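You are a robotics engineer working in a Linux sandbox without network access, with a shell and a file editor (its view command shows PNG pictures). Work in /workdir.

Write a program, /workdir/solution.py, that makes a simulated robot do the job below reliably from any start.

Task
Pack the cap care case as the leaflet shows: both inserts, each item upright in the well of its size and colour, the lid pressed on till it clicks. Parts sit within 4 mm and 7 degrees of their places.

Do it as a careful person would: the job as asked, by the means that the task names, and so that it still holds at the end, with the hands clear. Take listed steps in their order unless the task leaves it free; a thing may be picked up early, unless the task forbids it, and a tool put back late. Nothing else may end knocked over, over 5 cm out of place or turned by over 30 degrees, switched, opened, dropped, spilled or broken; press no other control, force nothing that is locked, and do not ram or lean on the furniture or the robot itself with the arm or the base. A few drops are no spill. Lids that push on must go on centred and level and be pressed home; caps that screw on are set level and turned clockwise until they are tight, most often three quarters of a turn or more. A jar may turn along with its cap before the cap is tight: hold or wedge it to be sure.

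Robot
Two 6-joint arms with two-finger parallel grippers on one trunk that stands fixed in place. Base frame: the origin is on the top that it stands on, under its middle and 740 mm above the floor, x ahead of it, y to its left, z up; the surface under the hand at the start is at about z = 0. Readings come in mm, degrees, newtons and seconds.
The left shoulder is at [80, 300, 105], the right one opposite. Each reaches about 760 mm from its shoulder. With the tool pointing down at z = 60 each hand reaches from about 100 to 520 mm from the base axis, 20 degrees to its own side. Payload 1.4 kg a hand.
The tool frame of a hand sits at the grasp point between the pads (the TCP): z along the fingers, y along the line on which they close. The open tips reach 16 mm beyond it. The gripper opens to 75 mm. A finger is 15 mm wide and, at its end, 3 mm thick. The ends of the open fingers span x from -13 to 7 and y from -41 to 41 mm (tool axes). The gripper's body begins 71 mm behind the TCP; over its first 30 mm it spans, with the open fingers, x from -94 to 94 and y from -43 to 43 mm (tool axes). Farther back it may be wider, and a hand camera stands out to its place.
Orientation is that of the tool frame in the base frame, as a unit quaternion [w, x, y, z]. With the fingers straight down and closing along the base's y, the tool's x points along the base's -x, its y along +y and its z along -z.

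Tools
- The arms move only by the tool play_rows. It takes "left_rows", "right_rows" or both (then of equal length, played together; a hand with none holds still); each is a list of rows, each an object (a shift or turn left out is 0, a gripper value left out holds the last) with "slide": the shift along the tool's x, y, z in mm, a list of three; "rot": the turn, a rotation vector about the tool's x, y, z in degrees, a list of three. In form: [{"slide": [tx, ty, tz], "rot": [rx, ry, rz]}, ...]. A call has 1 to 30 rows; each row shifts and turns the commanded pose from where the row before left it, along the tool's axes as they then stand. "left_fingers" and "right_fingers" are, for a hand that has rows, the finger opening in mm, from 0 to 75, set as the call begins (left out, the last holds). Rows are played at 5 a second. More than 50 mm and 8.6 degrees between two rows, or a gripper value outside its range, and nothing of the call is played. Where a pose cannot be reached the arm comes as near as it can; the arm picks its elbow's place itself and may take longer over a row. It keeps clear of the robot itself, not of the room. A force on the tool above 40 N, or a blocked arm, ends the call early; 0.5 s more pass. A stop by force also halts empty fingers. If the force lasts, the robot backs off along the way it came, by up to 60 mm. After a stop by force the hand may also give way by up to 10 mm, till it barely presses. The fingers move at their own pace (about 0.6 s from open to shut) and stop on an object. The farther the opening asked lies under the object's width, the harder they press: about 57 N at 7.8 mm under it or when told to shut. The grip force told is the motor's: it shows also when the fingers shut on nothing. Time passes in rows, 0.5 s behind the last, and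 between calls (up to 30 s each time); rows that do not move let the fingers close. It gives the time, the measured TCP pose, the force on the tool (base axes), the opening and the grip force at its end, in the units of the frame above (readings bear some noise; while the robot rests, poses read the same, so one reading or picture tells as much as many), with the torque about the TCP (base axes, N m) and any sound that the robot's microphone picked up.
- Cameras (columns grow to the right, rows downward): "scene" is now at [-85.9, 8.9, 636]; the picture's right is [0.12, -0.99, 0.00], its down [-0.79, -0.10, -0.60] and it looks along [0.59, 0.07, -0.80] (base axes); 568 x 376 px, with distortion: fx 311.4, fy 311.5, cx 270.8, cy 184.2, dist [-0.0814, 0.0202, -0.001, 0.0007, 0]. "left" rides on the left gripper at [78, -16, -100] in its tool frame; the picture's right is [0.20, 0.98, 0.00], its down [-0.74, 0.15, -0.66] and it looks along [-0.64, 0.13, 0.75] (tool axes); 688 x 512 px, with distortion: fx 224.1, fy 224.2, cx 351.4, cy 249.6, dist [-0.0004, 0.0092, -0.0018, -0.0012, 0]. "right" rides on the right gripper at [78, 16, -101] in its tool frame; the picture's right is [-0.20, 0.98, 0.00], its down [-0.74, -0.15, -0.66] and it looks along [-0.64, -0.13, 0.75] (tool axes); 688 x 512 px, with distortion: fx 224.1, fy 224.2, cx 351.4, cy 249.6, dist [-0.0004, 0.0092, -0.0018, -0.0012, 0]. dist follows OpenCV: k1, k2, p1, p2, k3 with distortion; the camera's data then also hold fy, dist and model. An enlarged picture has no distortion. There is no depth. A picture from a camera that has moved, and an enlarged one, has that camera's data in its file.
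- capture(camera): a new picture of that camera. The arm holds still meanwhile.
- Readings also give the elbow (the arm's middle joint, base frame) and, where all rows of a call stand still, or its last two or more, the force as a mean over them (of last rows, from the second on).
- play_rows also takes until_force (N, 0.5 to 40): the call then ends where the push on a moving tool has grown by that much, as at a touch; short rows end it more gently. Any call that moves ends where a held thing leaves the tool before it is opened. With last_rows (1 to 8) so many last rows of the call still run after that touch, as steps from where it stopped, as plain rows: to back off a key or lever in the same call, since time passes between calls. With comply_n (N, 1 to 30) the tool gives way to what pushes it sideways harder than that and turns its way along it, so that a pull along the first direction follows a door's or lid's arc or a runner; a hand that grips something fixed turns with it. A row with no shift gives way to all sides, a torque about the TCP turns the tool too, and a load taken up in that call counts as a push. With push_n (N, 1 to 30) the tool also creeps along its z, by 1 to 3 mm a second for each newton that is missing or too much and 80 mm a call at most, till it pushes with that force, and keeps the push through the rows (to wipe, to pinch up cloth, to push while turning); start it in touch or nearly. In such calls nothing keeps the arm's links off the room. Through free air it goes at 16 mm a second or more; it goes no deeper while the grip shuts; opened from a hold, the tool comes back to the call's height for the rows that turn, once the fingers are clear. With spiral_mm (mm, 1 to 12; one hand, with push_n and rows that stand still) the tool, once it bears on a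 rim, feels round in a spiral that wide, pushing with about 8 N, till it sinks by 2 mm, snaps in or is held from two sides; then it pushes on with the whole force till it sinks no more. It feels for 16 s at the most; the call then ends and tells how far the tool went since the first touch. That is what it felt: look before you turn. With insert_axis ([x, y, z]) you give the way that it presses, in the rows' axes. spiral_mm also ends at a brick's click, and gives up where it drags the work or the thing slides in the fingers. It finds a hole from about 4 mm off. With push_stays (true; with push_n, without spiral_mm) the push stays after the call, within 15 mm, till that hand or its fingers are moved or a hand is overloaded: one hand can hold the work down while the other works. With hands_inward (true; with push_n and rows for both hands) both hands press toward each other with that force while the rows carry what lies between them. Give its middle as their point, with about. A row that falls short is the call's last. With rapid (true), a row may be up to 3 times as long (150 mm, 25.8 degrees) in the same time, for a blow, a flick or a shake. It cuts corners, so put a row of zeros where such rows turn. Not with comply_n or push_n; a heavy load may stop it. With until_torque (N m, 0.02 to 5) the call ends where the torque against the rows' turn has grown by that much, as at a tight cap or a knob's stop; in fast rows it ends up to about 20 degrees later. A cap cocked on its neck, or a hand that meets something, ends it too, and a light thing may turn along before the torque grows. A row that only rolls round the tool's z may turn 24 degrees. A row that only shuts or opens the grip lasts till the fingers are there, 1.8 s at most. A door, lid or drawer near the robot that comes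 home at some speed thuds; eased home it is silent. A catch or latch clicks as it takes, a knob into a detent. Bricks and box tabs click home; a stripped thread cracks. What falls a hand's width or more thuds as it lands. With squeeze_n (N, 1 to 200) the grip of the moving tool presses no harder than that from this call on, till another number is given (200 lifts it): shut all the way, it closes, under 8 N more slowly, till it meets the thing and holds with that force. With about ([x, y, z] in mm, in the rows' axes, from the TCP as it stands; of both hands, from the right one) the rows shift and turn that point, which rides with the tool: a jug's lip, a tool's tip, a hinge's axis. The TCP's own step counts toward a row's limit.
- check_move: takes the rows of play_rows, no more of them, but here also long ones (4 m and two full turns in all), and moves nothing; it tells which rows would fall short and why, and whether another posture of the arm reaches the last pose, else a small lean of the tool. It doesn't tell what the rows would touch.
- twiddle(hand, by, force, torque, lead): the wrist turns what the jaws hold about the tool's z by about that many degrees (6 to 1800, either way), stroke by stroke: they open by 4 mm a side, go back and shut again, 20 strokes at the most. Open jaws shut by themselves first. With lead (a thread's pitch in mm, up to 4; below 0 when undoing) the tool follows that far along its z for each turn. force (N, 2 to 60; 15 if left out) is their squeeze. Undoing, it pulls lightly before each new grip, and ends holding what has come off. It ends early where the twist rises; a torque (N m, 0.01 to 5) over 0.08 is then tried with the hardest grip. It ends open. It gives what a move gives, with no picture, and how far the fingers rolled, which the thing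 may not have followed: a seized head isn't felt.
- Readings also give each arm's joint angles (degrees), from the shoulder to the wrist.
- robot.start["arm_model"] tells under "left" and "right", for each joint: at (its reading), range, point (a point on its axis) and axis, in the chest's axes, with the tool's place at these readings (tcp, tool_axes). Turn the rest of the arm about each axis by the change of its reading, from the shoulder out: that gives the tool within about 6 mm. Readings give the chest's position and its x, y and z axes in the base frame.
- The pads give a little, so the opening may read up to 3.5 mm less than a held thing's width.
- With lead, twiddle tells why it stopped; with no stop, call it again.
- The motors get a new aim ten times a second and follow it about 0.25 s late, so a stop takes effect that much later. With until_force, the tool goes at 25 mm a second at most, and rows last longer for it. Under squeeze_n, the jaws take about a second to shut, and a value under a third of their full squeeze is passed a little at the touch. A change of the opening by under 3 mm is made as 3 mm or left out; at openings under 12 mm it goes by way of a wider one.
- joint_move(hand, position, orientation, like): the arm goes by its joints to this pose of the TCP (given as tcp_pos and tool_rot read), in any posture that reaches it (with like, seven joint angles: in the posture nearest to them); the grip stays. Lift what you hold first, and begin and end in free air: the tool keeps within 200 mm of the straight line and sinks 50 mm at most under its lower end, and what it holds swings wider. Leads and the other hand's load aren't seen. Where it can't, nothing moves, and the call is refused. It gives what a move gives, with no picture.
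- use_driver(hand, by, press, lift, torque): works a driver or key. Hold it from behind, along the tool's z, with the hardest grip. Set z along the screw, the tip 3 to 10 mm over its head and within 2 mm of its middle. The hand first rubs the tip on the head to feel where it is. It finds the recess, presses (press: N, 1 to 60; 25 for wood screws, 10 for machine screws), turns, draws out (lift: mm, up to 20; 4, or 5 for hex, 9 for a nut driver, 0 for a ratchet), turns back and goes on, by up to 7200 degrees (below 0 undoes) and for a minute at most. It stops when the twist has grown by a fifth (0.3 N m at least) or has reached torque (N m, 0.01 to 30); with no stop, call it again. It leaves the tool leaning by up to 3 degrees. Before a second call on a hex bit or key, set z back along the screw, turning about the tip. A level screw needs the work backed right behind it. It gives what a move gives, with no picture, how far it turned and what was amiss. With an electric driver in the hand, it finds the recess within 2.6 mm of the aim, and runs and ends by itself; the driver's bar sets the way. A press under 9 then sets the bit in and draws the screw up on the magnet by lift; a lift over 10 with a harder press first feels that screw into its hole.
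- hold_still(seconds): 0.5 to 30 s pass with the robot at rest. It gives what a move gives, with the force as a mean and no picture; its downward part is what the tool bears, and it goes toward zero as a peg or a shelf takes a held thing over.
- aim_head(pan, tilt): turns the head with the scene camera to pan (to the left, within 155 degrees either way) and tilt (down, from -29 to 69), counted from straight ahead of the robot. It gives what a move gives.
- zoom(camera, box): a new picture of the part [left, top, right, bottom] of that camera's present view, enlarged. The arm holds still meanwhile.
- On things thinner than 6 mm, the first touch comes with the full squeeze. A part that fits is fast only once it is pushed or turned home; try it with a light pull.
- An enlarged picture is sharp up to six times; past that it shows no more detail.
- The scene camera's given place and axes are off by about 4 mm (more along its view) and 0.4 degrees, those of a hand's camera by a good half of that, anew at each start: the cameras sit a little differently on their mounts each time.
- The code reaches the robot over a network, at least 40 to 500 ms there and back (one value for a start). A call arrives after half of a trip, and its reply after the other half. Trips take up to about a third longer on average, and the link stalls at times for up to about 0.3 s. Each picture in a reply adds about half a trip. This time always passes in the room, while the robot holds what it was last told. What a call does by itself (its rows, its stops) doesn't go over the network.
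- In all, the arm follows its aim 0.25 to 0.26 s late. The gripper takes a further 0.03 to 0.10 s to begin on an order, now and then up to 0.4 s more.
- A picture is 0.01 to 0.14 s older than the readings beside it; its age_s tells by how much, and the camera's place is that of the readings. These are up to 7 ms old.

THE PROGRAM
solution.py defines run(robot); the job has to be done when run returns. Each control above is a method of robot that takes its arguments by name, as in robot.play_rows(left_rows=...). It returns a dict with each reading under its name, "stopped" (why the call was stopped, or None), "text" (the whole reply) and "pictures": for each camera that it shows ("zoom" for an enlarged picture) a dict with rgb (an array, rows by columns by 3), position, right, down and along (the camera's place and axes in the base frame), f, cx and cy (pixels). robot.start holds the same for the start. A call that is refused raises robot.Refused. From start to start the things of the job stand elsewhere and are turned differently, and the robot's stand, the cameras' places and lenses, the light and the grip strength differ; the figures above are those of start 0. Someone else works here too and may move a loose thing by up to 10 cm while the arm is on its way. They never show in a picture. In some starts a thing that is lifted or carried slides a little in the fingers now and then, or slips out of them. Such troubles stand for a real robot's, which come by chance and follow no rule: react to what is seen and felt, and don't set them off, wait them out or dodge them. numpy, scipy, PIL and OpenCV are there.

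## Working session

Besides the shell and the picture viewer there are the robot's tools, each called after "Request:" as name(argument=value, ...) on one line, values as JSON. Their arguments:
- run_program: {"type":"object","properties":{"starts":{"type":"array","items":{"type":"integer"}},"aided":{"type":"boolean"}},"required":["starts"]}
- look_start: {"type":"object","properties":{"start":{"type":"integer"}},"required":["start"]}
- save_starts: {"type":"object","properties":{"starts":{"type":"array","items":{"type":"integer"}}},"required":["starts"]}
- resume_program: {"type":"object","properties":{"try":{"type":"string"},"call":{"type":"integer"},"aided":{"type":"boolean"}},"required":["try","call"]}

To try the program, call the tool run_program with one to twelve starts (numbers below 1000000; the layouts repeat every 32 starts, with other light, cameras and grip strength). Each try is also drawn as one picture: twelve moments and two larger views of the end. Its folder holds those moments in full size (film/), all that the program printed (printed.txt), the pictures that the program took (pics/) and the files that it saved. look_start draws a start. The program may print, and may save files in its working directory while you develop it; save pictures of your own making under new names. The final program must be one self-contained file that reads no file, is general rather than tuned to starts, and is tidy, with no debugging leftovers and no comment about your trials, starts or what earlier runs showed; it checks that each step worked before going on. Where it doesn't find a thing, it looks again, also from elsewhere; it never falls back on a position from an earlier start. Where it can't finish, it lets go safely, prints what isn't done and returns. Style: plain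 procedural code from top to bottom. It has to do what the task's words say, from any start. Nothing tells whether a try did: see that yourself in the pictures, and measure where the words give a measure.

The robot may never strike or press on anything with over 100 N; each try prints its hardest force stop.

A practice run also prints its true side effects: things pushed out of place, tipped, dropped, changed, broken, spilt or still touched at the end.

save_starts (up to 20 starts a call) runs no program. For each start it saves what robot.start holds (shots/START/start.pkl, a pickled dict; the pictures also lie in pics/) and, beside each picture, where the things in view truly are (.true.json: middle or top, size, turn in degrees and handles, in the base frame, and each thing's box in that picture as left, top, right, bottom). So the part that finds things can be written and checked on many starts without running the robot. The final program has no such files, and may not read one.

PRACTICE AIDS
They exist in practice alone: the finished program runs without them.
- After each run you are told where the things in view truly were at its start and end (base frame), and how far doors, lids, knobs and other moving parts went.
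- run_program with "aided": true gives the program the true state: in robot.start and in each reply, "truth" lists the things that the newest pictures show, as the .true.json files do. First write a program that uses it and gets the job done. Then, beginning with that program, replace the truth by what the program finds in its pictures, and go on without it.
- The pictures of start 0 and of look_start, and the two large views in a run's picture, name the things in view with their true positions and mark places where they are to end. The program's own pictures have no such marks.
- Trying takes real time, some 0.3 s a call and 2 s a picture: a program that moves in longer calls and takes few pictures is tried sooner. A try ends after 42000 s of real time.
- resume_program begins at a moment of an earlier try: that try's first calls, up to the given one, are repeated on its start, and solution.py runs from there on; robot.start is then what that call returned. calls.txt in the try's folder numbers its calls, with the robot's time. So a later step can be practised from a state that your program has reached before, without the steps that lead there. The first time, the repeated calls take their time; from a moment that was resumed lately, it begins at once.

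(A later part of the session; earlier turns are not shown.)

```bash
cd /workdir && cat src/40_vision.py src/45_belief.py
```

```text
# ---------------------------------------------------------------- matching a thing to a picture


def pixels(view, points):
    """Where points, given in the camera's axes, appear in the picture."""
    depth = np.maximum(points[..., 2], 1.0)
    x, y = np.clip(points[..., 0] / depth, -2.5, 2.5), np.clip(points[..., 1] / depth, -2.5, 2.5)
    if 'dist' in view:
        k1, k2, p1, p2 = view['dist'][:4]
        r2 = x * x + y * y
        swell = 1 + k1 * r2 + k2 * r2 * r2
        x, y = x * swell + 2 * p1 * x * y + p2 * (r2 + 2 * x * x), y * swell + p1 * (r2 + 2 * y * y) + 2 * p2 * x * y
    return np.stack([view['cx'] + view['f'] * x, view['cy'] + view.get('fy', view['f']) * y], -1)


def probe(image, places):
    """The image's values at places between its pixels."""
    count = places.size // 2
    flat = np.zeros((count // 256 + 1, 256, 2), np.float32)
    flat.reshape(-1, 2)[:count] = places.reshape(-1, 2)
    values = cv2.remap(image, flat, None, cv2.INTER_LINEAR).reshape((-1,) + image.shape[2:])
    return values[:count].reshape(places.shape[:-1] + image.shape[2:])


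def blurred(view, blur):
    """The picture's tones (log of the colour, balanced on the table's wood), smoothed by so many pixels."""
    if blur not in view['tones']:
        view['tones'][blur] = np.log(cv2.GaussianBlur(view['image'], (0, 0), blur) + 20)
    return view['tones'][blur]


def hidden(points, eye, solids, shrink=0.4):
    """Whether the line of sight to each point passes through one of the solids."""
    out = np.zeros(len(points), bool)
    for planes in solids:
        start = points @ planes[:, :3].T - planes[:, 3] + shrink
        slope = (eye - points) @ planes[:, :3].T
        cross = -start / np.where(np.abs(slope) < 1e-9, 1e-9, slope)
        enter = np.where(slope <= -1e-9, cross, 0).max(1, initial=0)
        leave = np.where(slope > -1e-9, cross, 1).min(1, initial=1)
        out |= enter < leave
    return out


def features(view, shape, seen, blockers):
    """The edge points and colour spots of a shape that show when its pose in the camera's axes is seen."""
    back = inverse(seen)
    eye, table = back[:3, 3], shape['edges']
    core, along, across, face, other, contrast = (table[:, i:i + 3] for i in range(0, 18, 3))
    sight = unit(eye - core)
    first, second = (face * sight).sum(1), (other * sight).sum(1)
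    outline = (first > 0) != (second > 0)
    sideways = unit(np.cross(along, sight))
    sideways *= np.sign((sideways * across).sum(1))[:, None]
    across = np.where(outline[:, None], sideways, across)
    flat = (face * other).sum(1) > 0.9
    weight = np.where(outline, 1.0, table[:, 19]) * (np.maximum(first, second) > np.where(flat, 0.25, 0.0))
    rows = [np.c_[core + across * table[:, 18:19], along, across, contrast, weight, outline]]
    for radius, heights in shape['flanks']:
        swing = np.degrees(np.arccos(min(1.0, radius / max(norm(eye[:2]), 1e-6))))
        for sign in (-1, 1):
            normal = spin(2, sign * swing) @ unit(eye * [1, 1, 0])
            rest = np.tile([*UP, *normal, 0, 0, 0, 1, 1], (len(heights), 1))
            rows.append(np.c_[radius * normal + heights[:, None] * UP, rest])
    edges = np.vstack(rows)
    edges = np.c_[edges, np.arange(len(edges))][edges[:, 12] > 0]
    spots = shape['spots']
    spots = spots[(unit(eye - spots[:, :3]) * spots[:, 3:6]).sum(1) > 0.3]
    solids = [moved_planes(back, planes) for planes in blockers]
    found, total = [], 0
    for table in (edges, spots):
        table = table[~hidden(table[:, :3], eye, shape['solids'][shape['clear']:], shape['shrink'])]
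        total = total or max(len(table), 1)
        points = carry(seen, table[:, :3])
        free = (probe(view['free'], pixels(view, points)) > 0.99) & (points[:, 2] > 20)
        found.append(table[free & ~hidden(table[:, :3], eye, solids, -0.5)])
    edges, spots = found
    places = pixels(view, carry(seen, edges[:, :3]))
    run = pixels(view, carry(seen, edges[:, :3] + 0.1 * edges[:, 3:6])) - places
    normals = unit(run[:, ::-1] * [1, -1])
    away = pixels(view, carry(seen, edges[:, :3] + 0.1 * edges[:, 6:9])) - places
    normals *= np.sign((normals * away).sum(1))[:, None]
    return dict(points=edges[:, :3], across=edges[:, 6:9], contrast=edges[:, 9:12], weight=edges[:, 12],
                outline=edges[:, 13], index=edges[:, 14].astype(int), places=places, normals=normals, spots=spots, share=len(edges) / total)


def likeness(tones, wanted, side=False):
    """From 0 to 1: how well tones fit the wanted ones, allowing for shade and gloss."""
    gap = tones - wanted
    light = gap.mean(-1)
    gap = gap - light[..., None]
    hue = wanted - wanted.mean(-1, keepdims=True)
    strength = norm(hue)
    fade = (gap * unit(hue)).sum(-1)
    off = np.maximum((gap * gap).sum(-1) - fade ** 2, 0)
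    miss = (off / (0.085 + 0.1 * strength) ** 2 + (fade / (0.11 + 0.28 * strength)) ** 2
            + (light / (0.4 + 0.12 * side)) ** 2)
    return np.exp(-0.5 * miss)


def strength_of(change, contrast):
    """How strongly a change of tone looks like the edge: along its contrast where that is known."""
    return np.where(norm(contrast) > 0, (change * contrast).sum(-1), norm(change))


def match(view, marks, poses, blur):
    """A smooth score for each of many poses."""
    tones = blurred(view, blur)
    pick = slice(None, None, 1 + len(marks['points']) // 160)
    places = pixels(view, carry(poses, marks['points'][pick]))
    step = 1.2 * blur * marks['normals'][pick]
    change = strength_of(probe(tones, places + step) - probe(tones, places - step), marks['contrast'][pick])
    weight = marks['weight'][pick] * (probe(view['free'], places) > 0.99)
    score = (change / (np.abs(change) + 0.15) * weight).sum(1) / marks['weight'][pick].sum()
    return score + 0.5 * colour_fit(view, marks, poses, blur)


def colour_fit(view, marks, poses, blur):
    spots = marks['spots'][::1 + len(marks['spots']) // 80]
    if not len(spots):
        return 0.0
    tones = probe(blurred(view, min(blur, 1.4)), pixels(view, carry(poses, spots[:, :3])))
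    return likeness(tones, spots[:, 6:], spots[:, 5] < 0.5).mean(-1)


def find_edges(view, marks, reach):
    """For each edge point: how far along its normal the picture's edge lies, and how sure that is."""
    offsets = np.arange(-reach - 1.0, reach + 1.01, 0.5)
    line = marks['places'][:, None] + offsets[:, None] * marks['normals'][:, None]
    side = marks['normals'][:, None, ::-1] * [1, -1]
    profile = sum(probe(view['smooth'], line + k * side) for k in (-1, 0, 1)) / 3
    change = (profile[:, 2:] - profile[:, :-2]) / (profile.mean(1, keepdims=True) + 20)
    strength = strength_of(change, marks['contrast'][:, None])
    offsets = offsets[1:-1]
    peak = (strength[:, 1:-1] >= strength[:, :-2]) & (strength[:, 1:-1] > strength[:, 2:])
    best = np.argmax(strength[:, 1:-1] * peak * np.exp(-(offsets[1:-1] / reach) ** 2), 1) + 1
    rows = np.arange(len(best))
    before, top, after = strength[rows, best - 1], strength[rows, best], strength[rows, best + 1]
    good = peak[rows, best - 1] & (top > 0.012)
    shift = offsets[best] + good * 0.25 * (before - after) / np.minimum(before - 2 * top + after, -1e-9)
    return shift, good * top ** 2 / (top ** 2 + 0.035 ** 2)


def slopes(view, marks, seen):
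    """How each edge point moves along its normal with a step of the pose, or as the outline swells."""
    shifted = np.concatenate([carry(seen @ nudge(0.01 * np.eye(6)), marks['points']),
                              carry(seen, marks['points'] + 0.01 * marks['across'] * marks['outline'][:, None])[None]])
    return ((pixels(view, shifted) - marks['places']) * marks['normals']).sum(-1).T / 0.01


def locate(view, name, guess, spread, blockers=()):
    """Fit a thing's pose in the camera's axes, from a guess whose steps have the covariance spread.

    Gives the pose, the information matrix of the picture alone and a quality from 0 to 1, or None.
    """
    shape, seen = SHAPES[name], guess
    marks = features(view, shape, seen, blockers)
    if len(marks['points']) < 12:
        return None
    root = np.linalg.cholesky(spread + 1e-8 * np.eye(6))
    doubt = np.percentile(norm(slopes(view, marks, seen)[:, :6] @ root), 80)
    random = np.random.default_rng(0)
    steps, width = np.zeros((1, 6)), 1.2
    while doubt * width > 1.0:
        count = 900 if len(steps) == 1 and doubt > 5 else 240
        steps = np.vstack([steps, steps[np.arange(count) % len(steps)] + width * random.normal(size=(count, 6))])
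        blur = 2.8 if doubt * width > 8 else 1.4 if doubt * width > 2.5 else 0.8
        score = match(view, marks, guess @ nudge(steps @ root.T), blur) - 0.002 * (steps ** 2).sum(1)
        steps, width = steps[np.argsort(-score)[:5]], width * 0.45
        seen = guess @ nudge(root @ steps[0])
    prior = np.zeros((7, 7))
    prior[:6, :6] = np.linalg.inv(spread + 1e-8 * np.eye(6))
    prior[6, 6] = 1 / (0.08 + 0.2 * seen[2, 3] / view['f']) ** 2
    for reach in (4.0, 3.0, 2.0, 2.0):
        marks = features(view, shape, seen, blockers)
        if len(marks['points']) < 12:
            return None
        shift, sure = find_edges(view, marks, reach)
        slope = slopes(view, marks, seen)
        so_far, step = np.append(step_of(inverse(guess) @ seen), 0), np.zeros(7)
        for tight in (reach, reach / 2, reach / 2.5, reach / 2.5):
            miss = shift - slope @ step
            weight = sure * marks['weight'] / (1 + (miss / tight) ** 2) ** 2
            weight = weight / (0.4 ** 2 * (1 + weight.sum() / 40))
            information = slope.T @ (slope * weight[:, None])
            step = np.linalg.solve(information + prior, slope.T @ (weight * shift) - prior @ so_far)
        evidence, start = slope.T @ (weight * shift), seen
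        seen = seen @ nudge(step[:6])
    swell = information[:6, 6] / (information[6, 6] + prior[6, 6])
    met = sure * np.exp(-0.5 * (miss / (0.7 + 0.15 * view['f'] / seen[2, 3])) ** 2)
    spans = [np.linalg.det(marks['normals'].T @ (marks['normals'] * (marks['weight'] * part)[:, None])) for part in (met, 1)]
    support = np.sqrt(max(spans[0], 0) / (spans[1] + 1))
    colour = float(colour_fit(view, marks, seen, 0.8))
    return dict(seen=seen, start=start, information=information[:6, :6] - np.outer(swell, information[6, :6]),
                evidence=evidence[:6] - swell * evidence[6], support=support, colour=colour, share=marks['share'],
                quality=support * colour ** 0.5, marks=marks, miss=miss, shift=shift, weight=weight, slope=slope)


# ---------------------------------------------------------------- where everything is
#
# One Kalman filter holds the errors of the cameras' seats, of the arms' readings and of each thing's pose.
# An arm has: offsets of six joints, sag of four, the seat of its base, play at the tool, the seat of its camera.

PLAY = np.array([0.7, 0.7, 0.7, 0.15, 0.15, 0.15])
ARM_DOUBT = np.r_[1.5, 2, 2, 2.5, 2.5, 2.5, 0.15, 0.15, 0.5, 0.5, 4, 4, 3, 0.3, 0.3, 0.5, PLAY, 1.5, 1.5, 2, 0.2, 0.2, 0.2]
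SCENE_DOUBT = np.array([3, 3, 5, 0.35, 0.35, 0.35])
HEAD, HEAD_CAMERA = np.array([-160.0, 0.0, 694.0]), pose([91, 0, 25], [[0, 0, 1], [-1, 0, 0], [0, -1, 0]])
SIZES = {'scene': 6, 'left': 28, 'right': 28, **{name: 6 for name in SHAPES}}
SLOTS = {name: slice(end - SIZES[name], end) for name, end in zip(SIZES, itertools.accumulate(SIZES.values()))}
STATES = sum(SIZES.values())


def picture_pose(picture):
    axes = np.array([picture['right'], picture['down'], picture['along']], float).T
    return pose(picture['position'], Rotation.from_matrix(axes).as_matrix())


def new_job(robot):
    """All that the program keeps: readings, commands, and what it believes about the table."""
    start = robot.start
    doubt = np.r_[SCENE_DOUBT, ARM_DOUBT, ARM_DOUBT, np.zeros(6 * len(SHAPES))]
    job = SimpleNamespace(robot=robot, reply=start, errors=np.zeros(STATES), cov=np.diag(doubt ** 2), frames={}, parents={},
                          aims={}, joints={}, mounts={}, gains={}, openings={}, walls=[], packed=[])
    for hand in HANDS:
        job.aims[hand] = tool_read(start, hand)
        job.joints[hand] = joints_of(hand, job.aims[hand])
        job.mounts[hand] = inverse(job.aims[hand]) @ picture_pose(start['pictures'][hand])
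        job.openings[hand] = start[hand + '_opening']
    return job


def base_seat(hand, errors):
    return pose(arm_base(hand)) @ nudge(errors[..., 10:16]) @ pose(-arm_base(hand))


def true_links(job, hand, joints, errors=None):
    """Where the links and the tool truly are when the joints read so."""
    errors = job.errors[SLOTS[hand]] if errors is None else errors
    bent = joints + errors[..., :6]
    bent[..., 1:5] += errors[..., 6:10] * gravity(hand, joints)
    seat = base_seat(hand, errors)
    frames = [seat @ frame for frame in links(hand, bent)]
    return frames[:-1] + [frames[-1] @ nudge(errors[..., 16:22])]


def true_tool(job, hand):
    return true_links(job, hand, job.joints[hand])[-1]


def joints_for(job, hand, tools):
    """What the joints have to read for the tool truly to stand at these poses."""
    errors = job.errors[SLOTS[hand]]
    bent = joints_of(hand, inverse(base_seat(hand, errors)) @ tools @ inverse(nudge(errors[16:22])))
    joints = bent - errors[:6]
    joints[..., 1:5] -= errors[6:10] * gravity(hand, joints)
    return joints


def whereabouts(job, name):
    """The pose of a thing or of a hand's camera, and how it steps in its own axes with each error."""
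    if name is None:
        return np.eye(4), np.zeros((6, STATES))
    errors = job.errors[SLOTS[name]]
    if name in HANDS:
        trials = errors + 0.01 * np.eye(29, 28, -1)
        frames = true_links(job, name, job.joints[name], trials)[-1] @ job.mounts[name] @ nudge(trials[:, 22:])
        slope = np.zeros((6, STATES))
        slope[:, SLOTS[name]] = step_of(inverse(frames[0]) @ frames[1:]).T / 0.01
        return frames[0], slope
    parent, slope = whereabouts(job, job.parents[name])
    frame = job.frames[name] @ nudge(errors)
    slope = adjoint(inverse(frame)) @ slope
    slope[:, SLOTS[name]] += np.eye(6)
    return parent @ frame, slope


def where(job, name):
    if name is None:
        return np.eye(4)
    if name in HANDS:
        return true_tool(job, name) @ job.mounts[name] @ nudge(job.errors[SLOTS[name]][22:])
    return where(job, job.parents[name]) @ job.frames[name] @ nudge(job.errors[SLOTS[name]])


def camera_of(job, view):
    if view['camera'] in HANDS:
        return whereabouts(job, view['camera'])
    slope = np.zeros((6, STATES))
    slope[:, SLOTS['scene']] = np.eye(6)
    return view['pose'] @ nudge(job.errors[SLOTS['scene']]), slope


def sighting(job, view, name):
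    """A thing's expected pose in the camera's axes, and how that steps with each error."""
    (camera, camera_slope), (frame, slope) = camera_of(job, view), whereabouts(job, name)
    seen = inverse(camera) @ frame
    return seen, slope - adjoint(inverse(seen)) @ camera_slope


def doubt_of(frame, shift, turn, height=0.15, lean=0.05):
    """The covariance, in a thing's own axes, of shifts and turns on the table and of small ones off it."""
    both = np.kron(np.eye(2), frame[:3, :3])
    return both.T @ np.diag([shift, shift, height, lean, lean, turn]) ** 2 @ both


def believe(job, name, frame, spread, parent=None):
    """Start afresh on a thing: its pose in the base frame, how doubtful that is, and what it rides on."""
    slot = SLOTS[name]
    job.frames[name], job.parents[name] = inverse(where(job, parent)) @ frame, parent
    job.errors[slot] = job.cov[slot, :] = job.cov[:, slot] = 0
    job.cov[slot, slot] = spread


def turn_round(job, name):
    """Give a thing's own axes half a turn; all that is known of it stays."""
    slot, half = SLOTS[name], standing(0, 0, 180)
    signs = np.ones(STATES)
    signs[slot] = (-1, -1, 1, -1, -1, 1)
    job.frames[name] = job.frames[name] @ half
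    job.errors, job.cov = job.errors * signs, job.cov * np.outer(signs, signs)


def note_joints(job, hand, tool):
    """Take a new reading; the farther the arm went, the less of its play is still known."""
    joints = joints_of(hand, tool)
    keep = np.exp(-np.abs(joints - job.joints[hand]).sum() / 60)
    play = np.arange(STATES)[SLOTS[hand]][16:22]
    job.joints[hand] = joints
    job.errors[play] *= keep
    job.cov[play, :] *= keep
    job.cov[:, play] *= keep
    job.cov[play, play] += (1 - keep ** 2) * PLAY ** 2


def arm_solids(job, hand, lens=True):
    frames = true_links(job, hand, job.joints[hand])
    parts = hand_solids(job.openings[hand]) + lens * [box_planes((64, -34, -126), (102, 34, -88))]
    return [moved_planes(frames[link], box) for link, box in LINK_BOXES] + [moved_planes(frames[-1], part) for part in parts]


def blockers_of(job, view, name, seen):
    """The solids, in the camera's axes, that may hide a part of a thing seen so."""
    back = inverse(camera_of(job, view)[0])
    if 'robot' not in view:
        view['robot'] = [moved_planes(back, planes) for planes in view['arms']]
    solids = list(view['robot'])
    middle = carry(seen, [SHAPES[name]['middle']])[0]
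    for other in job.frames:
        if other == name or other == 'case lid':
            continue
        frame, shape = back @ where(job, other), SHAPES[other]
        centre = carry(frame, [shape['middle']])[0]
        nearest = middle * np.clip(centre @ middle / (middle @ middle), 0, 1)
        if norm(centre - nearest) < shape['extent'] + SHAPES[name]['extent']:
            solids += [moved_planes(frame, planes) for planes in shape['solids']]
    return solids


def measure(job, view, name, loose=0.0):
    """Fit a thing to a picture near where it is expected; loose is the covariance of a chance displacement."""
    guess, slope = sighting(job, view, name)
    spread = slope @ job.cov @ slope.T + loose + np.diag([0.3, 0.3, 0.3, 0.1, 0.1, 0.1]) ** 2
    return locate(view, name, guess, spread, blockers_of(job, view, name, guess))


def learn(job, view, name, fit, loose=0.0):
    """Take a fit into the filter. Where it contradicts the filter, the thing is taken to have been displaced."""
    turn = np.degrees(0.15 / SHAPES[name]['extent'])
    floor = np.linalg.inv(np.eye(6) + fit['information'] @ np.diag([0.12, 0.12, 0.12, turn, turn, turn]) ** 2)
    information, evidence = floor @ fit['information'], floor @ fit['evidence']
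    guess, slope = sighting(job, view, name)
    gap = step_of(inverse(guess) @ fit['seen'])
    surprise = gap @ np.linalg.solve(np.eye(6) + information @ slope @ job.cov @ slope.T, information @ gap)
    if surprise > 22:
        job.cov[SLOTS[name], SLOTS[name]] += loose
    before = job.errors.copy()
    for _ in range(2):
        guess, slope = sighting(job, view, name)
        gain = job.cov @ slope.T @ np.linalg.inv(np.eye(6) + information @ slope @ job.cov @ slope.T)
        miss = step_of(inverse(guess) @ fit['start']) + slope @ (job.errors - before)
        job.errors = before + gain @ (evidence + information @ miss)
    job.cov -= gain @ information @ slope @ job.cov
    job.cov = (job.cov + job.cov.T) / 2
    return surprise


def table_grid(step, centre=None, radius=None):
    """Points on the table within the robot's reach, or round a centre."""
    low, high = ((-50, -900), (740, 900)) if centre is None else (centre[:2] - radius, centre[:2] + radius)
    x, y = np.meshgrid(np.arange(low[0], high[0], step), np.arange(low[1], high[1], step), indexing='ij')
    return np.stack([x, y, 0 * x], -1)


def solids_of(job, names):
    return [moved_planes(where(job, name), planes) for name in names for planes in SHAPES[name]['solids']]


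def shown(job, view, points):
    """Where points of the base frame appear in a view, and whether they lie within it."""
    local = carry(inverse(camera_of(job, view)[0]), points)
    places = pixels(view, local)
    return places, (probe(view['free'], places) > 0.99) & (local[..., 2] > 20)


def bare_points(job, view, points):
    """Which of these points of the table a view shows with nothing known in the way, and where."""
    places, inside = shown(job, view, points)
    solids = view['arms'] + job.walls + solids_of(job, job.frames)
    if 'care case' in job.frames:
        solids.append(moved_planes(where(job, 'care case'), box_planes((-153, -98, 0), (153, 98, 18))))
    inside[inside] = ~hidden(points[inside] + UP, camera_of(job, view)[0][:3, 3], solids, -4)
    return places, inside


def wood_gains(job, view):
    """The factors, pixel by pixel, that bring the table's wood to its standard colour; the last ones where none shows."""
    points = table_grid(11).reshape(-1, 3)
    points = points[(points[:, 0] > 0) & (np.abs(points[:, 1]) < 830)]
    places, bare = bare_points(job, view, points)
    tones = np.log(probe(view['rgb'], places[bare]) + 5.0)
    warmth = tones[:, 0] - tones[:, 2]
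    wood = (warmth > 0.25) & (warmth < 1.2) & (np.abs(tones[:, 0] - tones[:, 1] - 0.38 * warmth) < 0.15)
    if wood.sum() < 40:
        return job.gains.get(view['camera'], 1.0)
    wood &= np.abs(warmth - np.percentile(warmth[wood], 70)) < 0.15
    usual = np.median(tones[wood], 0)
    job.gains[view['camera']] = np.array(COLOURS['wood']) / (np.exp(usual) - 5)
    rows, columns = view['rgb'].shape[:2]
    cells = np.stack(np.meshgrid(np.linspace(0, columns, 16), np.linspace(0, rows, 12)), -1)
    reach = 55 * view['f'] / norm(points[bare][wood] - view['pose'][:3, 3])
    weights = np.exp(-0.5 * (norm(cells[:, :, None] - places[bare][wood]) / reach) ** 2)
    shade = weights @ np.clip((tones[wood] - usual).mean(1), -0.7, 0.4) / (weights.sum(-1) + 1)
    return job.gains[view['camera']] * cv2.resize(np.exp(-0.8 * shade), (columns, rows))[..., None]


def view_of(job, camera, picture):
    """A picture made ready for matching."""
    view = {key: picture[key] for key in ('f', 'fy', 'cx', 'cy', 'dist', 'rgb') if key in picture}
    view.update(camera=camera, pose=picture_pose(picture), tones={})
    if camera in HANDS:
        note_joints(job, camera, view['pose'] @ inverse(job.mounts[camera]))
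    view['free'] = np.pad(np.ones(np.subtract(picture['rgb'].shape[:2], 6), np.float32), 3)
    view['arms'] = arm_solids(job, 'left', camera != 'left') + arm_solids(job, 'right', camera != 'right') + STAND
    view['image'] = (picture['rgb'] * wood_gains(job, view)).astype(np.float32)
    view['smooth'] = cv2.GaussianBlur(view['image'], (0, 0), 0.7)
    return view


def look_all(job, camera):
    return view_of(job, camera, job.robot.capture(camera=camera)['pictures'][camera])


def enlarge(job, camera, place, power):
    """A view of the camera's picture round a place in it, enlarged so many times."""
    size = np.array(job.robot.start['pictures'][camera]['rgb'].shape[1::-1], float)
    half = size / 2 / np.clip(power, 1.02, 6)
    middle = np.clip(place, half, size - half)
    reply = job.robot.zoom(camera=camera, box=[*(middle - half).tolist(), *(middle + half).tolist()])
    return view_of(job, camera, reply['pictures']['zoom'])


def look(job, camera, point, radius):
    """A view that shows so many mm round a point; the head turns to it."""
    lens = job.robot.start['pictures'][camera]
    if camera in HANDS:
        frame = where(job, camera)
    else:
        toward = point - HEAD
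        pan = np.degrees(np.arctan2(toward[1], toward[0]))
        tilt = min(68.0, np.degrees(np.arctan2(-toward[2], norm(toward[:2]))) + 2)
        job.robot.aim_head(pan=float(pan), tilt=float(tilt))
        frame = pose(HEAD, spin(2, pan) @ spin(1, tilt)) @ HEAD_CAMERA
    local = carry(inverse(frame), [point])[0]
    return enlarge(job, camera, pixels(lens, local), len(lens['rgb']) / 2 * local[2] / (lens['f'] * radius))
```

```bash
cd /workdir && cat src/50_find.py src/70_survey.py spy.py e8.py rp.py h8.py dv2.py build.sh
```

```text
# ---------------------------------------------------------------- finding things


def tones_at(job, view, points, blur=1.4):
    """The tones that a view shows at points of the base frame, and whether they lie in it."""
    places, inside = shown(job, view, points)
    return probe(blurred(view, blur), places), inside


def taken(job, name, points, margin=5):
    """Whether points of the table lie under some other thing."""
    out = np.zeros(len(points), bool)
    for other in set(job.frames) - {name, 'leaflet', 'pen rack'}:
        shape, local = SHAPES[other], np.abs(carry(inverse(where(job, other)), points))
        out |= (local[:, 0] < shape['a'] + margin) & (local[:, 1] < (shape['b'] or shape['a']) + margin)
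    return out


def colour_score(job, view, name, poses, step):
    """How well a view shows a thing's colours at each of these poses, and other colours round its top."""
    shape = SHAPES[name]
    height, a, b, colour = shape['patch']
    spots = shape['spots'][::1 + len(shape['spots']) // 45]
    tones, inside = tones_at(job, view, carry(poses, spots[:, :3]))
    eye = carry(inverse(poses), [camera_of(job, view)[0][:3, 3]])
    facing = inside & ((unit(eye - spots[:, :3]) * spots[:, 3:6]).sum(-1) > 0.3)
    score = (likeness(tones, spots[:, 6:], spots[:, 5] < 0.5) * facing).sum(1) / (facing.sum(1) + 2)
    for grow, sign in ((-1, 0.5), (1.5, -0.7)):
        points = contour(a + grow * step, b and b + grow * step, (a + b) / 5)[0] + height * UP
        tones, inside = tones_at(job, view, carry(poses, points))
        score += sign * (likeness(tones, tone(colour)) * inside).sum(1) / (inside.sum(1) + 2)
    return score


def prospects(job, view, name, rest, centre, radius):
    """The likeliest poses, with their scores, of a thing that rests so: one for each blob of its colour."""
    shape = SHAPES[name]
    height, a, b, colour = shape['patch']
    size, level = min(a, b or a), (height + rest[2, 3]) * UP
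    step = float(np.clip(size / 5, 3, 7))
    grid = table_grid(step, centre, radius)
    tones, inside = tones_at(job, view, grid + level)
    like = likeness(tones, tone(colour)) * inside
    blob = cv2.GaussianBlur(like, (0, 0), 0.45 * size / step) - 0.7 * cv2.GaussianBlur(like, (0, 0), 1.6 * max(a, b) / step)
    cells = grid.reshape(-1, 3)[np.argsort(-blob.ravel())[:min(4000, (blob > 0.05).sum())]]
    solids = view['arms'] + job.walls + solids_of(job, set(job.frames) - {name, 'case lid'})
    cells = cells[~hidden(cells + level, camera_of(job, view)[0][:3, 3], solids, 3) & ~taken(job, name, cells)]
    yaws = np.arange(-12, 13, 4) if name == 'leaflet' else np.arange(0, shape['period'] or 1, np.clip(500 / max(a, b), 6, 20))
    found = []
    while len(cells) and len(found) < (3 if name in BAYS else 10):
        distance = norm(cells - cells[0])
        near = cells[distance < 5.5 * step]
        poses = (standing(near[:, :1], near[:, 1:2], yaws) @ rest).reshape(-1, 4, 4)
        score = colour_score(job, view, name, poses, step)
        found.append((score.max(), poses[np.argmax(score)], view, rest))
        cells = cells[distance >= max(5.5 * step, size)]
    return found


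def find(job, views, name, rests=(np.eye(4),), centre=None, radius=None):
    """The sightings of a thing in some views, best first, as (quality, pose in the base frame, view)."""
    shape, found = SHAPES[name], []
    options = [option for view in views for rest in rests for option in prospects(job, view, name, rest, centre, radius)]
    for score, frame, view, rest in sorted(options, key=lambda option: -option[0])[:8]:
        for turn in (0, 180) if name in BAYS else (0,):
            guess = frame @ standing(0, 0, turn)
            believe(job, name, guess, doubt_of(guess, 2 + shape['extent'] / 25, 4 if shape['extent'] > 60 else 10 * bool(shape['period'])))
            fit = measure(job, view, name)
            if fit:
                camera = camera_of(job, view)[0]
                seen = camera @ fit['seen'] @ inverse(rest)
                sight = seen[:3, 3] - camera[:3, 3]
                x, y, _ = seen[:3, 3] - sight * seen[2, 3] / min(sight[2], -1)
                found.append((fit['quality'] * min(1, 0.4 + fit['share']), standing(x, y, yaw_of(seen)) @ rest, view, score, fit))
            del job.frames[name]
        if found and max(sight[0] for sight in found) > 0.7:
            break
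    return sorted(found, key=lambda sight: -sight[0])


def wood_map(job, views, grid):
    """For points of the table: above zero where the views show wood, below where they show something else."""
    points = grid.reshape(-1, 3)
    score, count = np.zeros(len(points)), np.zeros(len(points))
    for view in views:
        places, bare = bare_points(job, view, points)
        tones = probe(blurred(view, 1.4), places[bare])
        warmth = tones[:, 0] - tones[:, 2]
        score[bare] += np.clip(np.minimum(warmth - 0.39, 0.17 - np.abs(tones[:, 0] - tones[:, 1] - 0.38 * warmth)) / 0.08, -1, 1)
        count[bare] += 1
    return (score / np.maximum(count, 1)).reshape(grid.shape[:-1])


def find_walls(job, views):
    """The walls stand where the table's wood ends, ahead and to either side."""
    job.walls, grid = [], table_grid(5, np.zeros(3), 1000)[200:]
    score, xs, ys = wood_map(job, views, grid), grid[:, 0, 0], grid[0, :, 1]
    score[taken(job, None, grid.reshape(-1, 3), -5).reshape(score.shape)] = 1
    across = score[xs < 600].sum(0)
    right, left = ys[::-1][np.argmax(np.cumsum(across[::-1]))], ys[np.argmax(np.cumsum(across))]
    back = xs[np.argmax(np.cumsum(score[:, (ys > right) & (ys < left)].sum(1)))]
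    job.walls = [box_planes((back, -1500, -50), (1500, 1500, 1000)), box_planes((-500, -1500, -50), (1500, right, 1000)),
                 box_planes((-500, left, -50), (1500, 1500, 1000))]


def label_side(job, views):
    """Above zero if the case's label is on the side taken for its front, below if on the other, zero if not seen."""
    frame, best, verdict = where(job, 'care case'), 2.0, 0.0
    solids = solids_of(job, set(job.frames) - {'care case'})
    xs = np.r_[np.linspace(-48, 48, 25), np.linspace(-140, -70, 12), np.linspace(70, 140, 12)]
    for view, side in itertools.product(views, (1, -1)):
        eye = camera_of(job, view)[0][:3, 3]
        points = carry(frame, [(x, -side * 98.5, z) for z in (6, 9, 12) for x in xs])
        places, inside = shown(job, view, points)
        inside &= ~hidden(points, eye, solids + view['arms'] + solids_of(job, ['care case']), 0)
        light = probe(blurred(view, 0.8), places)[:, 0]
        label = np.abs(np.tile(xs, 3)) < 60
        along, up = unit(places[24] - places[0]), places[2 * len(xs) + 12] - places[12]
        height = 2 * abs(along[0] * up[1] - along[1] * up[0])
        if min((inside & label).sum(), (inside & ~label).sum()) > 20 and height > best:
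            best, verdict = height, side * (np.percentile(light[inside & label], 75) - np.percentile(light[inside & ~label], 75) - 0.4)
    return verdict


def settle(job, name, frame):
    """Believe that a thing rests on the table about where it was seen."""
    believe(job, name, frame, doubt_of(frame, 5, 3))


def observe(job, view, names, least=0.5):
    """Refine what is believed of these things from a view; gives those that it confirmed."""
    confirmed = []
    for name in names:
        fit = measure(job, view, name) if in_sight(job, view, name) else None
        if fit and fit['quality'] > least and fit['share'] > 0.3:
            learn(job, view, name, fit, doubt_of(where(job, name), 2, 2))
            confirmed.append(name)
    return confirmed


def in_sight(job, view, name):
    return name in job.frames and shown(job, view, carry(where(job, name), [SHAPES[name]['middle']]))[1][0]


# ---------------------------------------------------------------- the first look round

PENS = [name for name in ITEMS if ITEMS[name][6] == 'pen']
LARGE = ['care case', 'case lid', 'grey insert', 'green insert', 'leaflet']
SMALL = sorted(ITEMS, key=lambda name: name == 'black fabric pen')
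IN_RACK = lifted(np.eye(4), 4.0)
ASIDE = np.array([0.0, 15, 40, 80, 90, 0])
OVERLOOKS = np.array([[0.0, -22, 96, 86, 90, 0], [45, -22, 96, 86, 100, -40]])
SURE = 0.52


def sweep(job, pans):
    """Views of the table from the head: for each pan, a far and a near one."""
    lens, views = job.robot.start['pictures']['scene'], []
    for pan in pans:
        job.robot.aim_head(pan=pan, tilt=58)
        views += [enlarge(job, 'scene', [lens['cx'], lens['cy'] + shift * lens['f']], 620 / lens['f']) for shift in (-0.22, 0.22)]
        if abs(pan) < 30:
            views.append(look_all(job, 'scene'))
    return views


def spot(job, views, names):
    """Find those of the named things whose place is not known."""
    for name in [name for name in names if name not in job.frames]:
        pens = [where(job, pen)[:3, 3] for pen in PENS if pen in job.frames]
        near = np.mean(pens, 0) if name == 'black fabric pen' and pens else None
        chosen = [view for view in views if ('dist' in view) == (name == 'care case') or view['camera'] in HANDS]
        found = find(job, chosen, name, [IN_RACK if name in PENS else np.eye(4)], near, 130)
        if found and found[0][0] > SURE:
            settle(job, name, found[0][1])
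    if 'pen rack' not in job.frames and all(pen in job.frames for pen in PENS):
        places = np.array([where(job, pen)[:2, 3] for pen in PENS])
        along = np.linalg.svd(places - places.mean(0))[2][0]
        settle(job, 'pen rack', standing(*places.mean(0), np.degrees(np.arctan2(along[1], along[0]))))


def survey(job):
    """Park the arms, find everything, and learn how the cameras and the arms are off. Gives what was not found."""
    for hand in HANDS:
        joints = job.joints[hand]
        follow(job, hand, [np.array([joints[0], -10, 72, 80, 90, joints[5]]), np.array([0, -25, 80, 70, 90, 0]), PARK])
    views = sweep(job, (66, 22, -22, -66))
    spot(job, views, LARGE)
    find_walls(job, views)
    spot(job, views, SMALL)
    for hand, side in HANDS.items():
        if any(name not in job.frames for name in LARGE + SMALL) and travel(job, hand, ASIDE):
            more = sweep(job, (-85 * side, -55 * side, -20 * side))
            spot(job, more, LARGE + SMALL)
            views += more
    for hand in HANDS:
        if np.abs(job.joints[hand] - PARK).max() > 6:
            travel(job, hand, PARK)
    for name in LARGE[:4]:
        if name in job.frames:
            views.append(look(job, 'scene', carry(where(job, name), [SHAPES[name]['middle']])[0], SHAPES[name]['extent']))
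    for view in views:
        if 'dist' not in view:
            observe(job, view, SMALL + LARGE[:4] + ['pen rack'])
    find_walls(job, views)
    job.bare = wood_map(job, views, table_grid(10))
    for hand in HANDS:
        for joints in OVERLOOKS:
            if travel(job, hand, joints):
                views.append(look_all(job, hand))
                if observe(job, views[-1], SMALL + LARGE[:4], 0.58):
                    spot(job, views[-1:], LARGE + SMALL)
    if 'care case' in job.frames and label_side(job, views) < 0:
        turn_round(job, 'care case')
    return [name for name in LARGE[:4] + SMALL if name not in job.frames]




import pickle,time,traceback
np.set_printoptions(precision=1,suppress=True,linewidth=170)
class Spy:
    """dev only: logs every call"""
    def __init__(s,robot): s.r=robot;s.start=robot.start;s.Refused=robot.Refused;s.log=[('start',{},robot.start)];s.truth={t['name']:t for t in robot.start.get('truth',[])}
    def __getattr__(s,k):
        def f(**kw):
            r=getattr(s.r,k)(**kw);s.log.append((k,kw,r))
            for t in r.get('truth',[]): s.truth[t['name']]=t
            return r
        return f
def tpose(t): return standing(t['centre'][0],t['centre'][1],t['yaw'],t['foot_top_z'][0])
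def jobstate(job): return {k:v for k,v in vars(job).items() if k!='robot'}
def run(robot):
    spy=Spy(robot);job=new_job(spy);t=time.time()
    try:
        miss=survey(job);T=spy.truth
        E={n:where(job,n)[:2,3]-T[n]['centre'][:2] for n in job.frames if n in T}
        Y={n:round(float(wrap(yaw_of(where(job,n))-T[n]['yaw'],360 if n=='care case' else SHAPES[n]['period'])),1) for n in E if SHAPES[n]['period']}
        print('missing',miss,'worst',max((round(norm(e),1),n) for n,e in E.items()),'yaw',max((abs(y),n) for n,y in Y.items()),'walls',job.walls[0][3,3],job.walls[1][1,3],job.walls[2][4,3],'t',round(time.time()-t),job.reply['time_s'],'leaflet','leaflet' in job.frames)
    finally:
        pickle.dump(spy.log,open('log.pkl','wb'));pickle.dump((jobstate(job),spy.truth),open('job.pkl','wb'))
from dv2 import *
import os
def rundir(s,run=None): return sorted(glob.glob(f'/workdir/runs/{run or "*"}_start{s}'))[-1]
class Replay:
    def __init__(s,d): s.log=pickle.load(open(d+'/log.pkl','rb'));s.start=s.log[0][2];s.i=1;s.Refused=Exception
    def __getattr__(s,k):
        def f(**kw):
            assert s.log[s.i][0]==k,(s.i,k,s.log[s.i][0]);s.i+=1;return s.log[s.i-1][2]
        return f
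def loadjob(d):
    st,T=pickle.load(open(d+'/job.pkl','rb'));return SimpleNamespace(robot=None,**st),T
from rp import *
ORDER=['green insert','grey insert']+[n for n in ITEMS if n!='lint refill' and n not in PENS]+['lint refill']+PENS+['case lid']
def tiltof(G): return float(np.degrees(np.arctan2(-G[2,0],-G[2,2])))
def sim(s,verbose=False):
    job,T=loadjob(rundir(s));out=[];t0=time.time()
    if -job.walls[0][3,3]<600: job.walls[0][3,3]=-740
    for n in ORDER:
        for hop in range(3):
            t=time.time();leg=plan(job,n)
            if leg is None:
                g=grips_of(n);p,l=place_of(n)
                ok=[[int((station(job,h,n,g,f).costs<NEVER).sum()) for h in HANDS] for f in (where(job,n),where(job,p)@l)]
                out.append(f'FAIL {n} {ok} at {where(job,n)[:2,3].round()} {yaw_of(where(job,n)):.0f}');believe(job,n,where(job,p)@l,np.eye(6),p);break
            if verbose: print(n,leg.hand,'tilt',round(tiltof(leg.grip)),'w',leg.width,'cost',round(leg.cost,1),leg.parent,leg.lift,leg.rise,round(time.time()-t,1))
            elif leg.parent is None or leg.cost>5: out.append(f'{n[:9]}:{"relay" if leg.parent is None else ""} t{tiltof(leg.grip):.0f} c{leg.cost:.1f}')
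            believe(job,n,where(job,leg.parent)@leg.target,np.eye(6),leg.parent)
            if leg.parent: break
        job.packed.append(n)
    print(s,s%32,f'{time.time()-t0:.0f}s',' | '.join(out),flush=True)
if __name__=='__main__':
    for s in sys.argv[1:]: sim(int(s),len(sys.argv)==2)
from dv import load,gain,save,grid
import sol,pickle,glob,sys,time
from sol import *
np.set_printoptions(precision=2,suppress=True,linewidth=170)
def rawview(c,gains=None):
    v={k:c[k] for k in ('f','fy','cx','cy','dist') if k in c}
    v['rgb']=c['rgb'];v['pose']=pose(c['position'],np.array([c['right'],c['down'],c['along']]).T)
    if gains is None: gains=wood_gain(c['rgb'])
    v['image']=(c['rgb']*gains).astype(np.float32);v['smooth']=cv2.GaussianBlur(v['image'],(0,0),.7);v['tones']={}
    v['free']=np.zeros(c['rgb'].shape[:2],np.float32);v['free'][3:-3,3:-3]=1
    return v
def wood_gain(rgb):
    t=np.log(cv2.resize(rgb,None,fx=.25,fy=.25,interpolation=cv2.INTER_AREA).reshape(-1,3)+5.)
    warm=t[:,0]-t[:,2];k=(warm>.3)&(warm<1.1)&(np.abs(t[:,0]-t[:,1]-.38*warm)<.15)
    return np.array(COLOURS['wood'])/(np.exp(np.median(t[k],0))-5)
def tpose(t): return standing(t['centre'][0],t['centre'][1],t['yaw'],t['foot_top_z'][0])
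def overlay(v,fits,s=2,box=None):
    im=cv2.resize(gain(v['rgb']),None,fx=s,fy=s,interpolation=cv2.INTER_CUBIC)
    for f in fits:
        if f is None: continue
        u=pixels(v,carry(f['seen'],f['marks']['points']));w=f['weight']/max(f['weight'].max(),1e-9)
        for p,k in zip(u,w): cv2.circle(im,tuple(int(x) for x in np.round(((p+.5)*s-.5)*8)),7,(0,255,255) if k>.15 else (255,0,255),-1,cv2.LINE_AA,3)
    if box is not None: im=cv2.getRectSubPix(im,(int(box[2]),int(box[3])),(float(box[0]*s),float(box[1]*s)))
    return im
def tiles(ims,n):
    ims=ims+[np.zeros_like(ims[0])]*(-len(ims)%n)
    return np.vstack([np.hstack(ims[i:i+n]) for i in range(0,len(ims),n)])
#!/bin/bash
cd /workdir
cat src/[0-9]*.py > sol.py
if [ -n "$1" ]; then cat sol.py "$@" > solution.py; else cp sol.py solution.py; fi
python3 -c "import ast;ast.parse(open('/workdir/solution.py').read())"
```

View /workdir/start0/pics/000_scene.png

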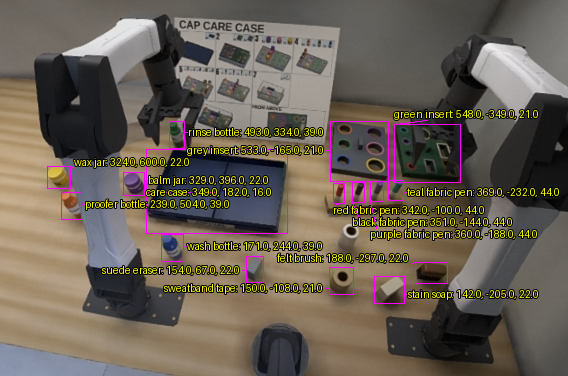

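```bash
cd /workdir && ./build.sh spy.py e8.py && time python3 h8.py 32 && cat tab.py && ls runs | tail -40 | tr '\n' ' '
```

```text
green insert right tilt 24 w 12 cost 0.7 care case 18.0 40.0 0.3
balm jar left tilt 8 w 38 cost 0.0 grey insert 18.0 30.0 0.4
paste jar left tilt 8 w 38 cost 0.5 grey insert 18.0 30.0 0.4
wax jar left tilt 8 w 38 cost 0.0 grey insert 18.0 30.0 0.3
proofer bottle left tilt 8 w 30.0 cost 0.0 grey insert 18.0 30.0 0.4
rinse bottle left tilt 8 w 30.0 cost 0.0 grey insert 18.0 30.0 1.9
wash bottle left tilt 8 w 30.0 cost 0.1 grey insert 18.0 30.0 0.4
stain soap left tilt 31 w 46 cost 2.4 green insert 18.0 30.0 0.4
sweatband tape left tilt 8 w 40 cost 0.0 green insert 18.0 30.0 0.9
suede eraser left tilt 0 w 18 cost 0.3 green insert 18.0 30.0 0.3
lint refill left tilt 16 w 34 cost 0.5 green insert 18.0 40.0 0.4
teal fabric pen right tilt 38 w 14 cost 0.9 green insert 30.0 30.0 0.3
purple fabric pen right tilt 31 w 14 cost 0.6 green insert 30.0 30.0 0.3
black fabric pen left tilt 31 w 14 cost 0.6 green insert 30.0 30.0 1.2
red fabric pen left tilt 24 w 14 cost 0.3 green insert 30.0 30.0 0.3
32 0 14s FAIL grey insert [[0, 11], [19, 0]] at [ 532. -166.] -93 | FAIL felt brush [[2, 7], [0, 0]] at [ 187. -298.] -1 | FAIL case lid [[0, 0], [27, 4]] at [546. 553.] 119
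import json,glob,collections
T=collections.defaultdict(dict)
for s in range(32):
    for c in ['scene','left','right']:
        for t in json.load(open(f'shots/{s}/pics/000_{c}.true.json'))['things']:
            T[t['name']][s]=t
for n in T:
    print(n, T[n][min(T[n])]['size'], len(T[n]), set(tuple(t['size']) for t in T[n].values()))
    print('   ', ' '.join(f"{s}:({t['centre'][0]:.0f},{t['centre'][1]:.0f},{t['yaw']:.0f})" for s,t in sorted(T[n].items())))
print(set(k for n in T for t in T[n].values() for k in t))
010_start13 010_start31 010_start4 011_start7 012_start7 013_start7 014_start0 014_start10 014_start12 014_start13 014_start18 014_start19 014_start21 014_start23 014_start25 014_start3 014_start30 014_start31 015_start32 015_start33 015_start34 015_start35 015_start36 015_start37 015_start38 015_start39 015_start40 015_start41 015_start42 015_start43 016_start44 016_start45 016_start46 016_start47 016_start48 016_start49 016_start50 016_start51 016_start52 016_start53 
real	0m14.216s
user	0m19.028s
sys	0m0.669s
```

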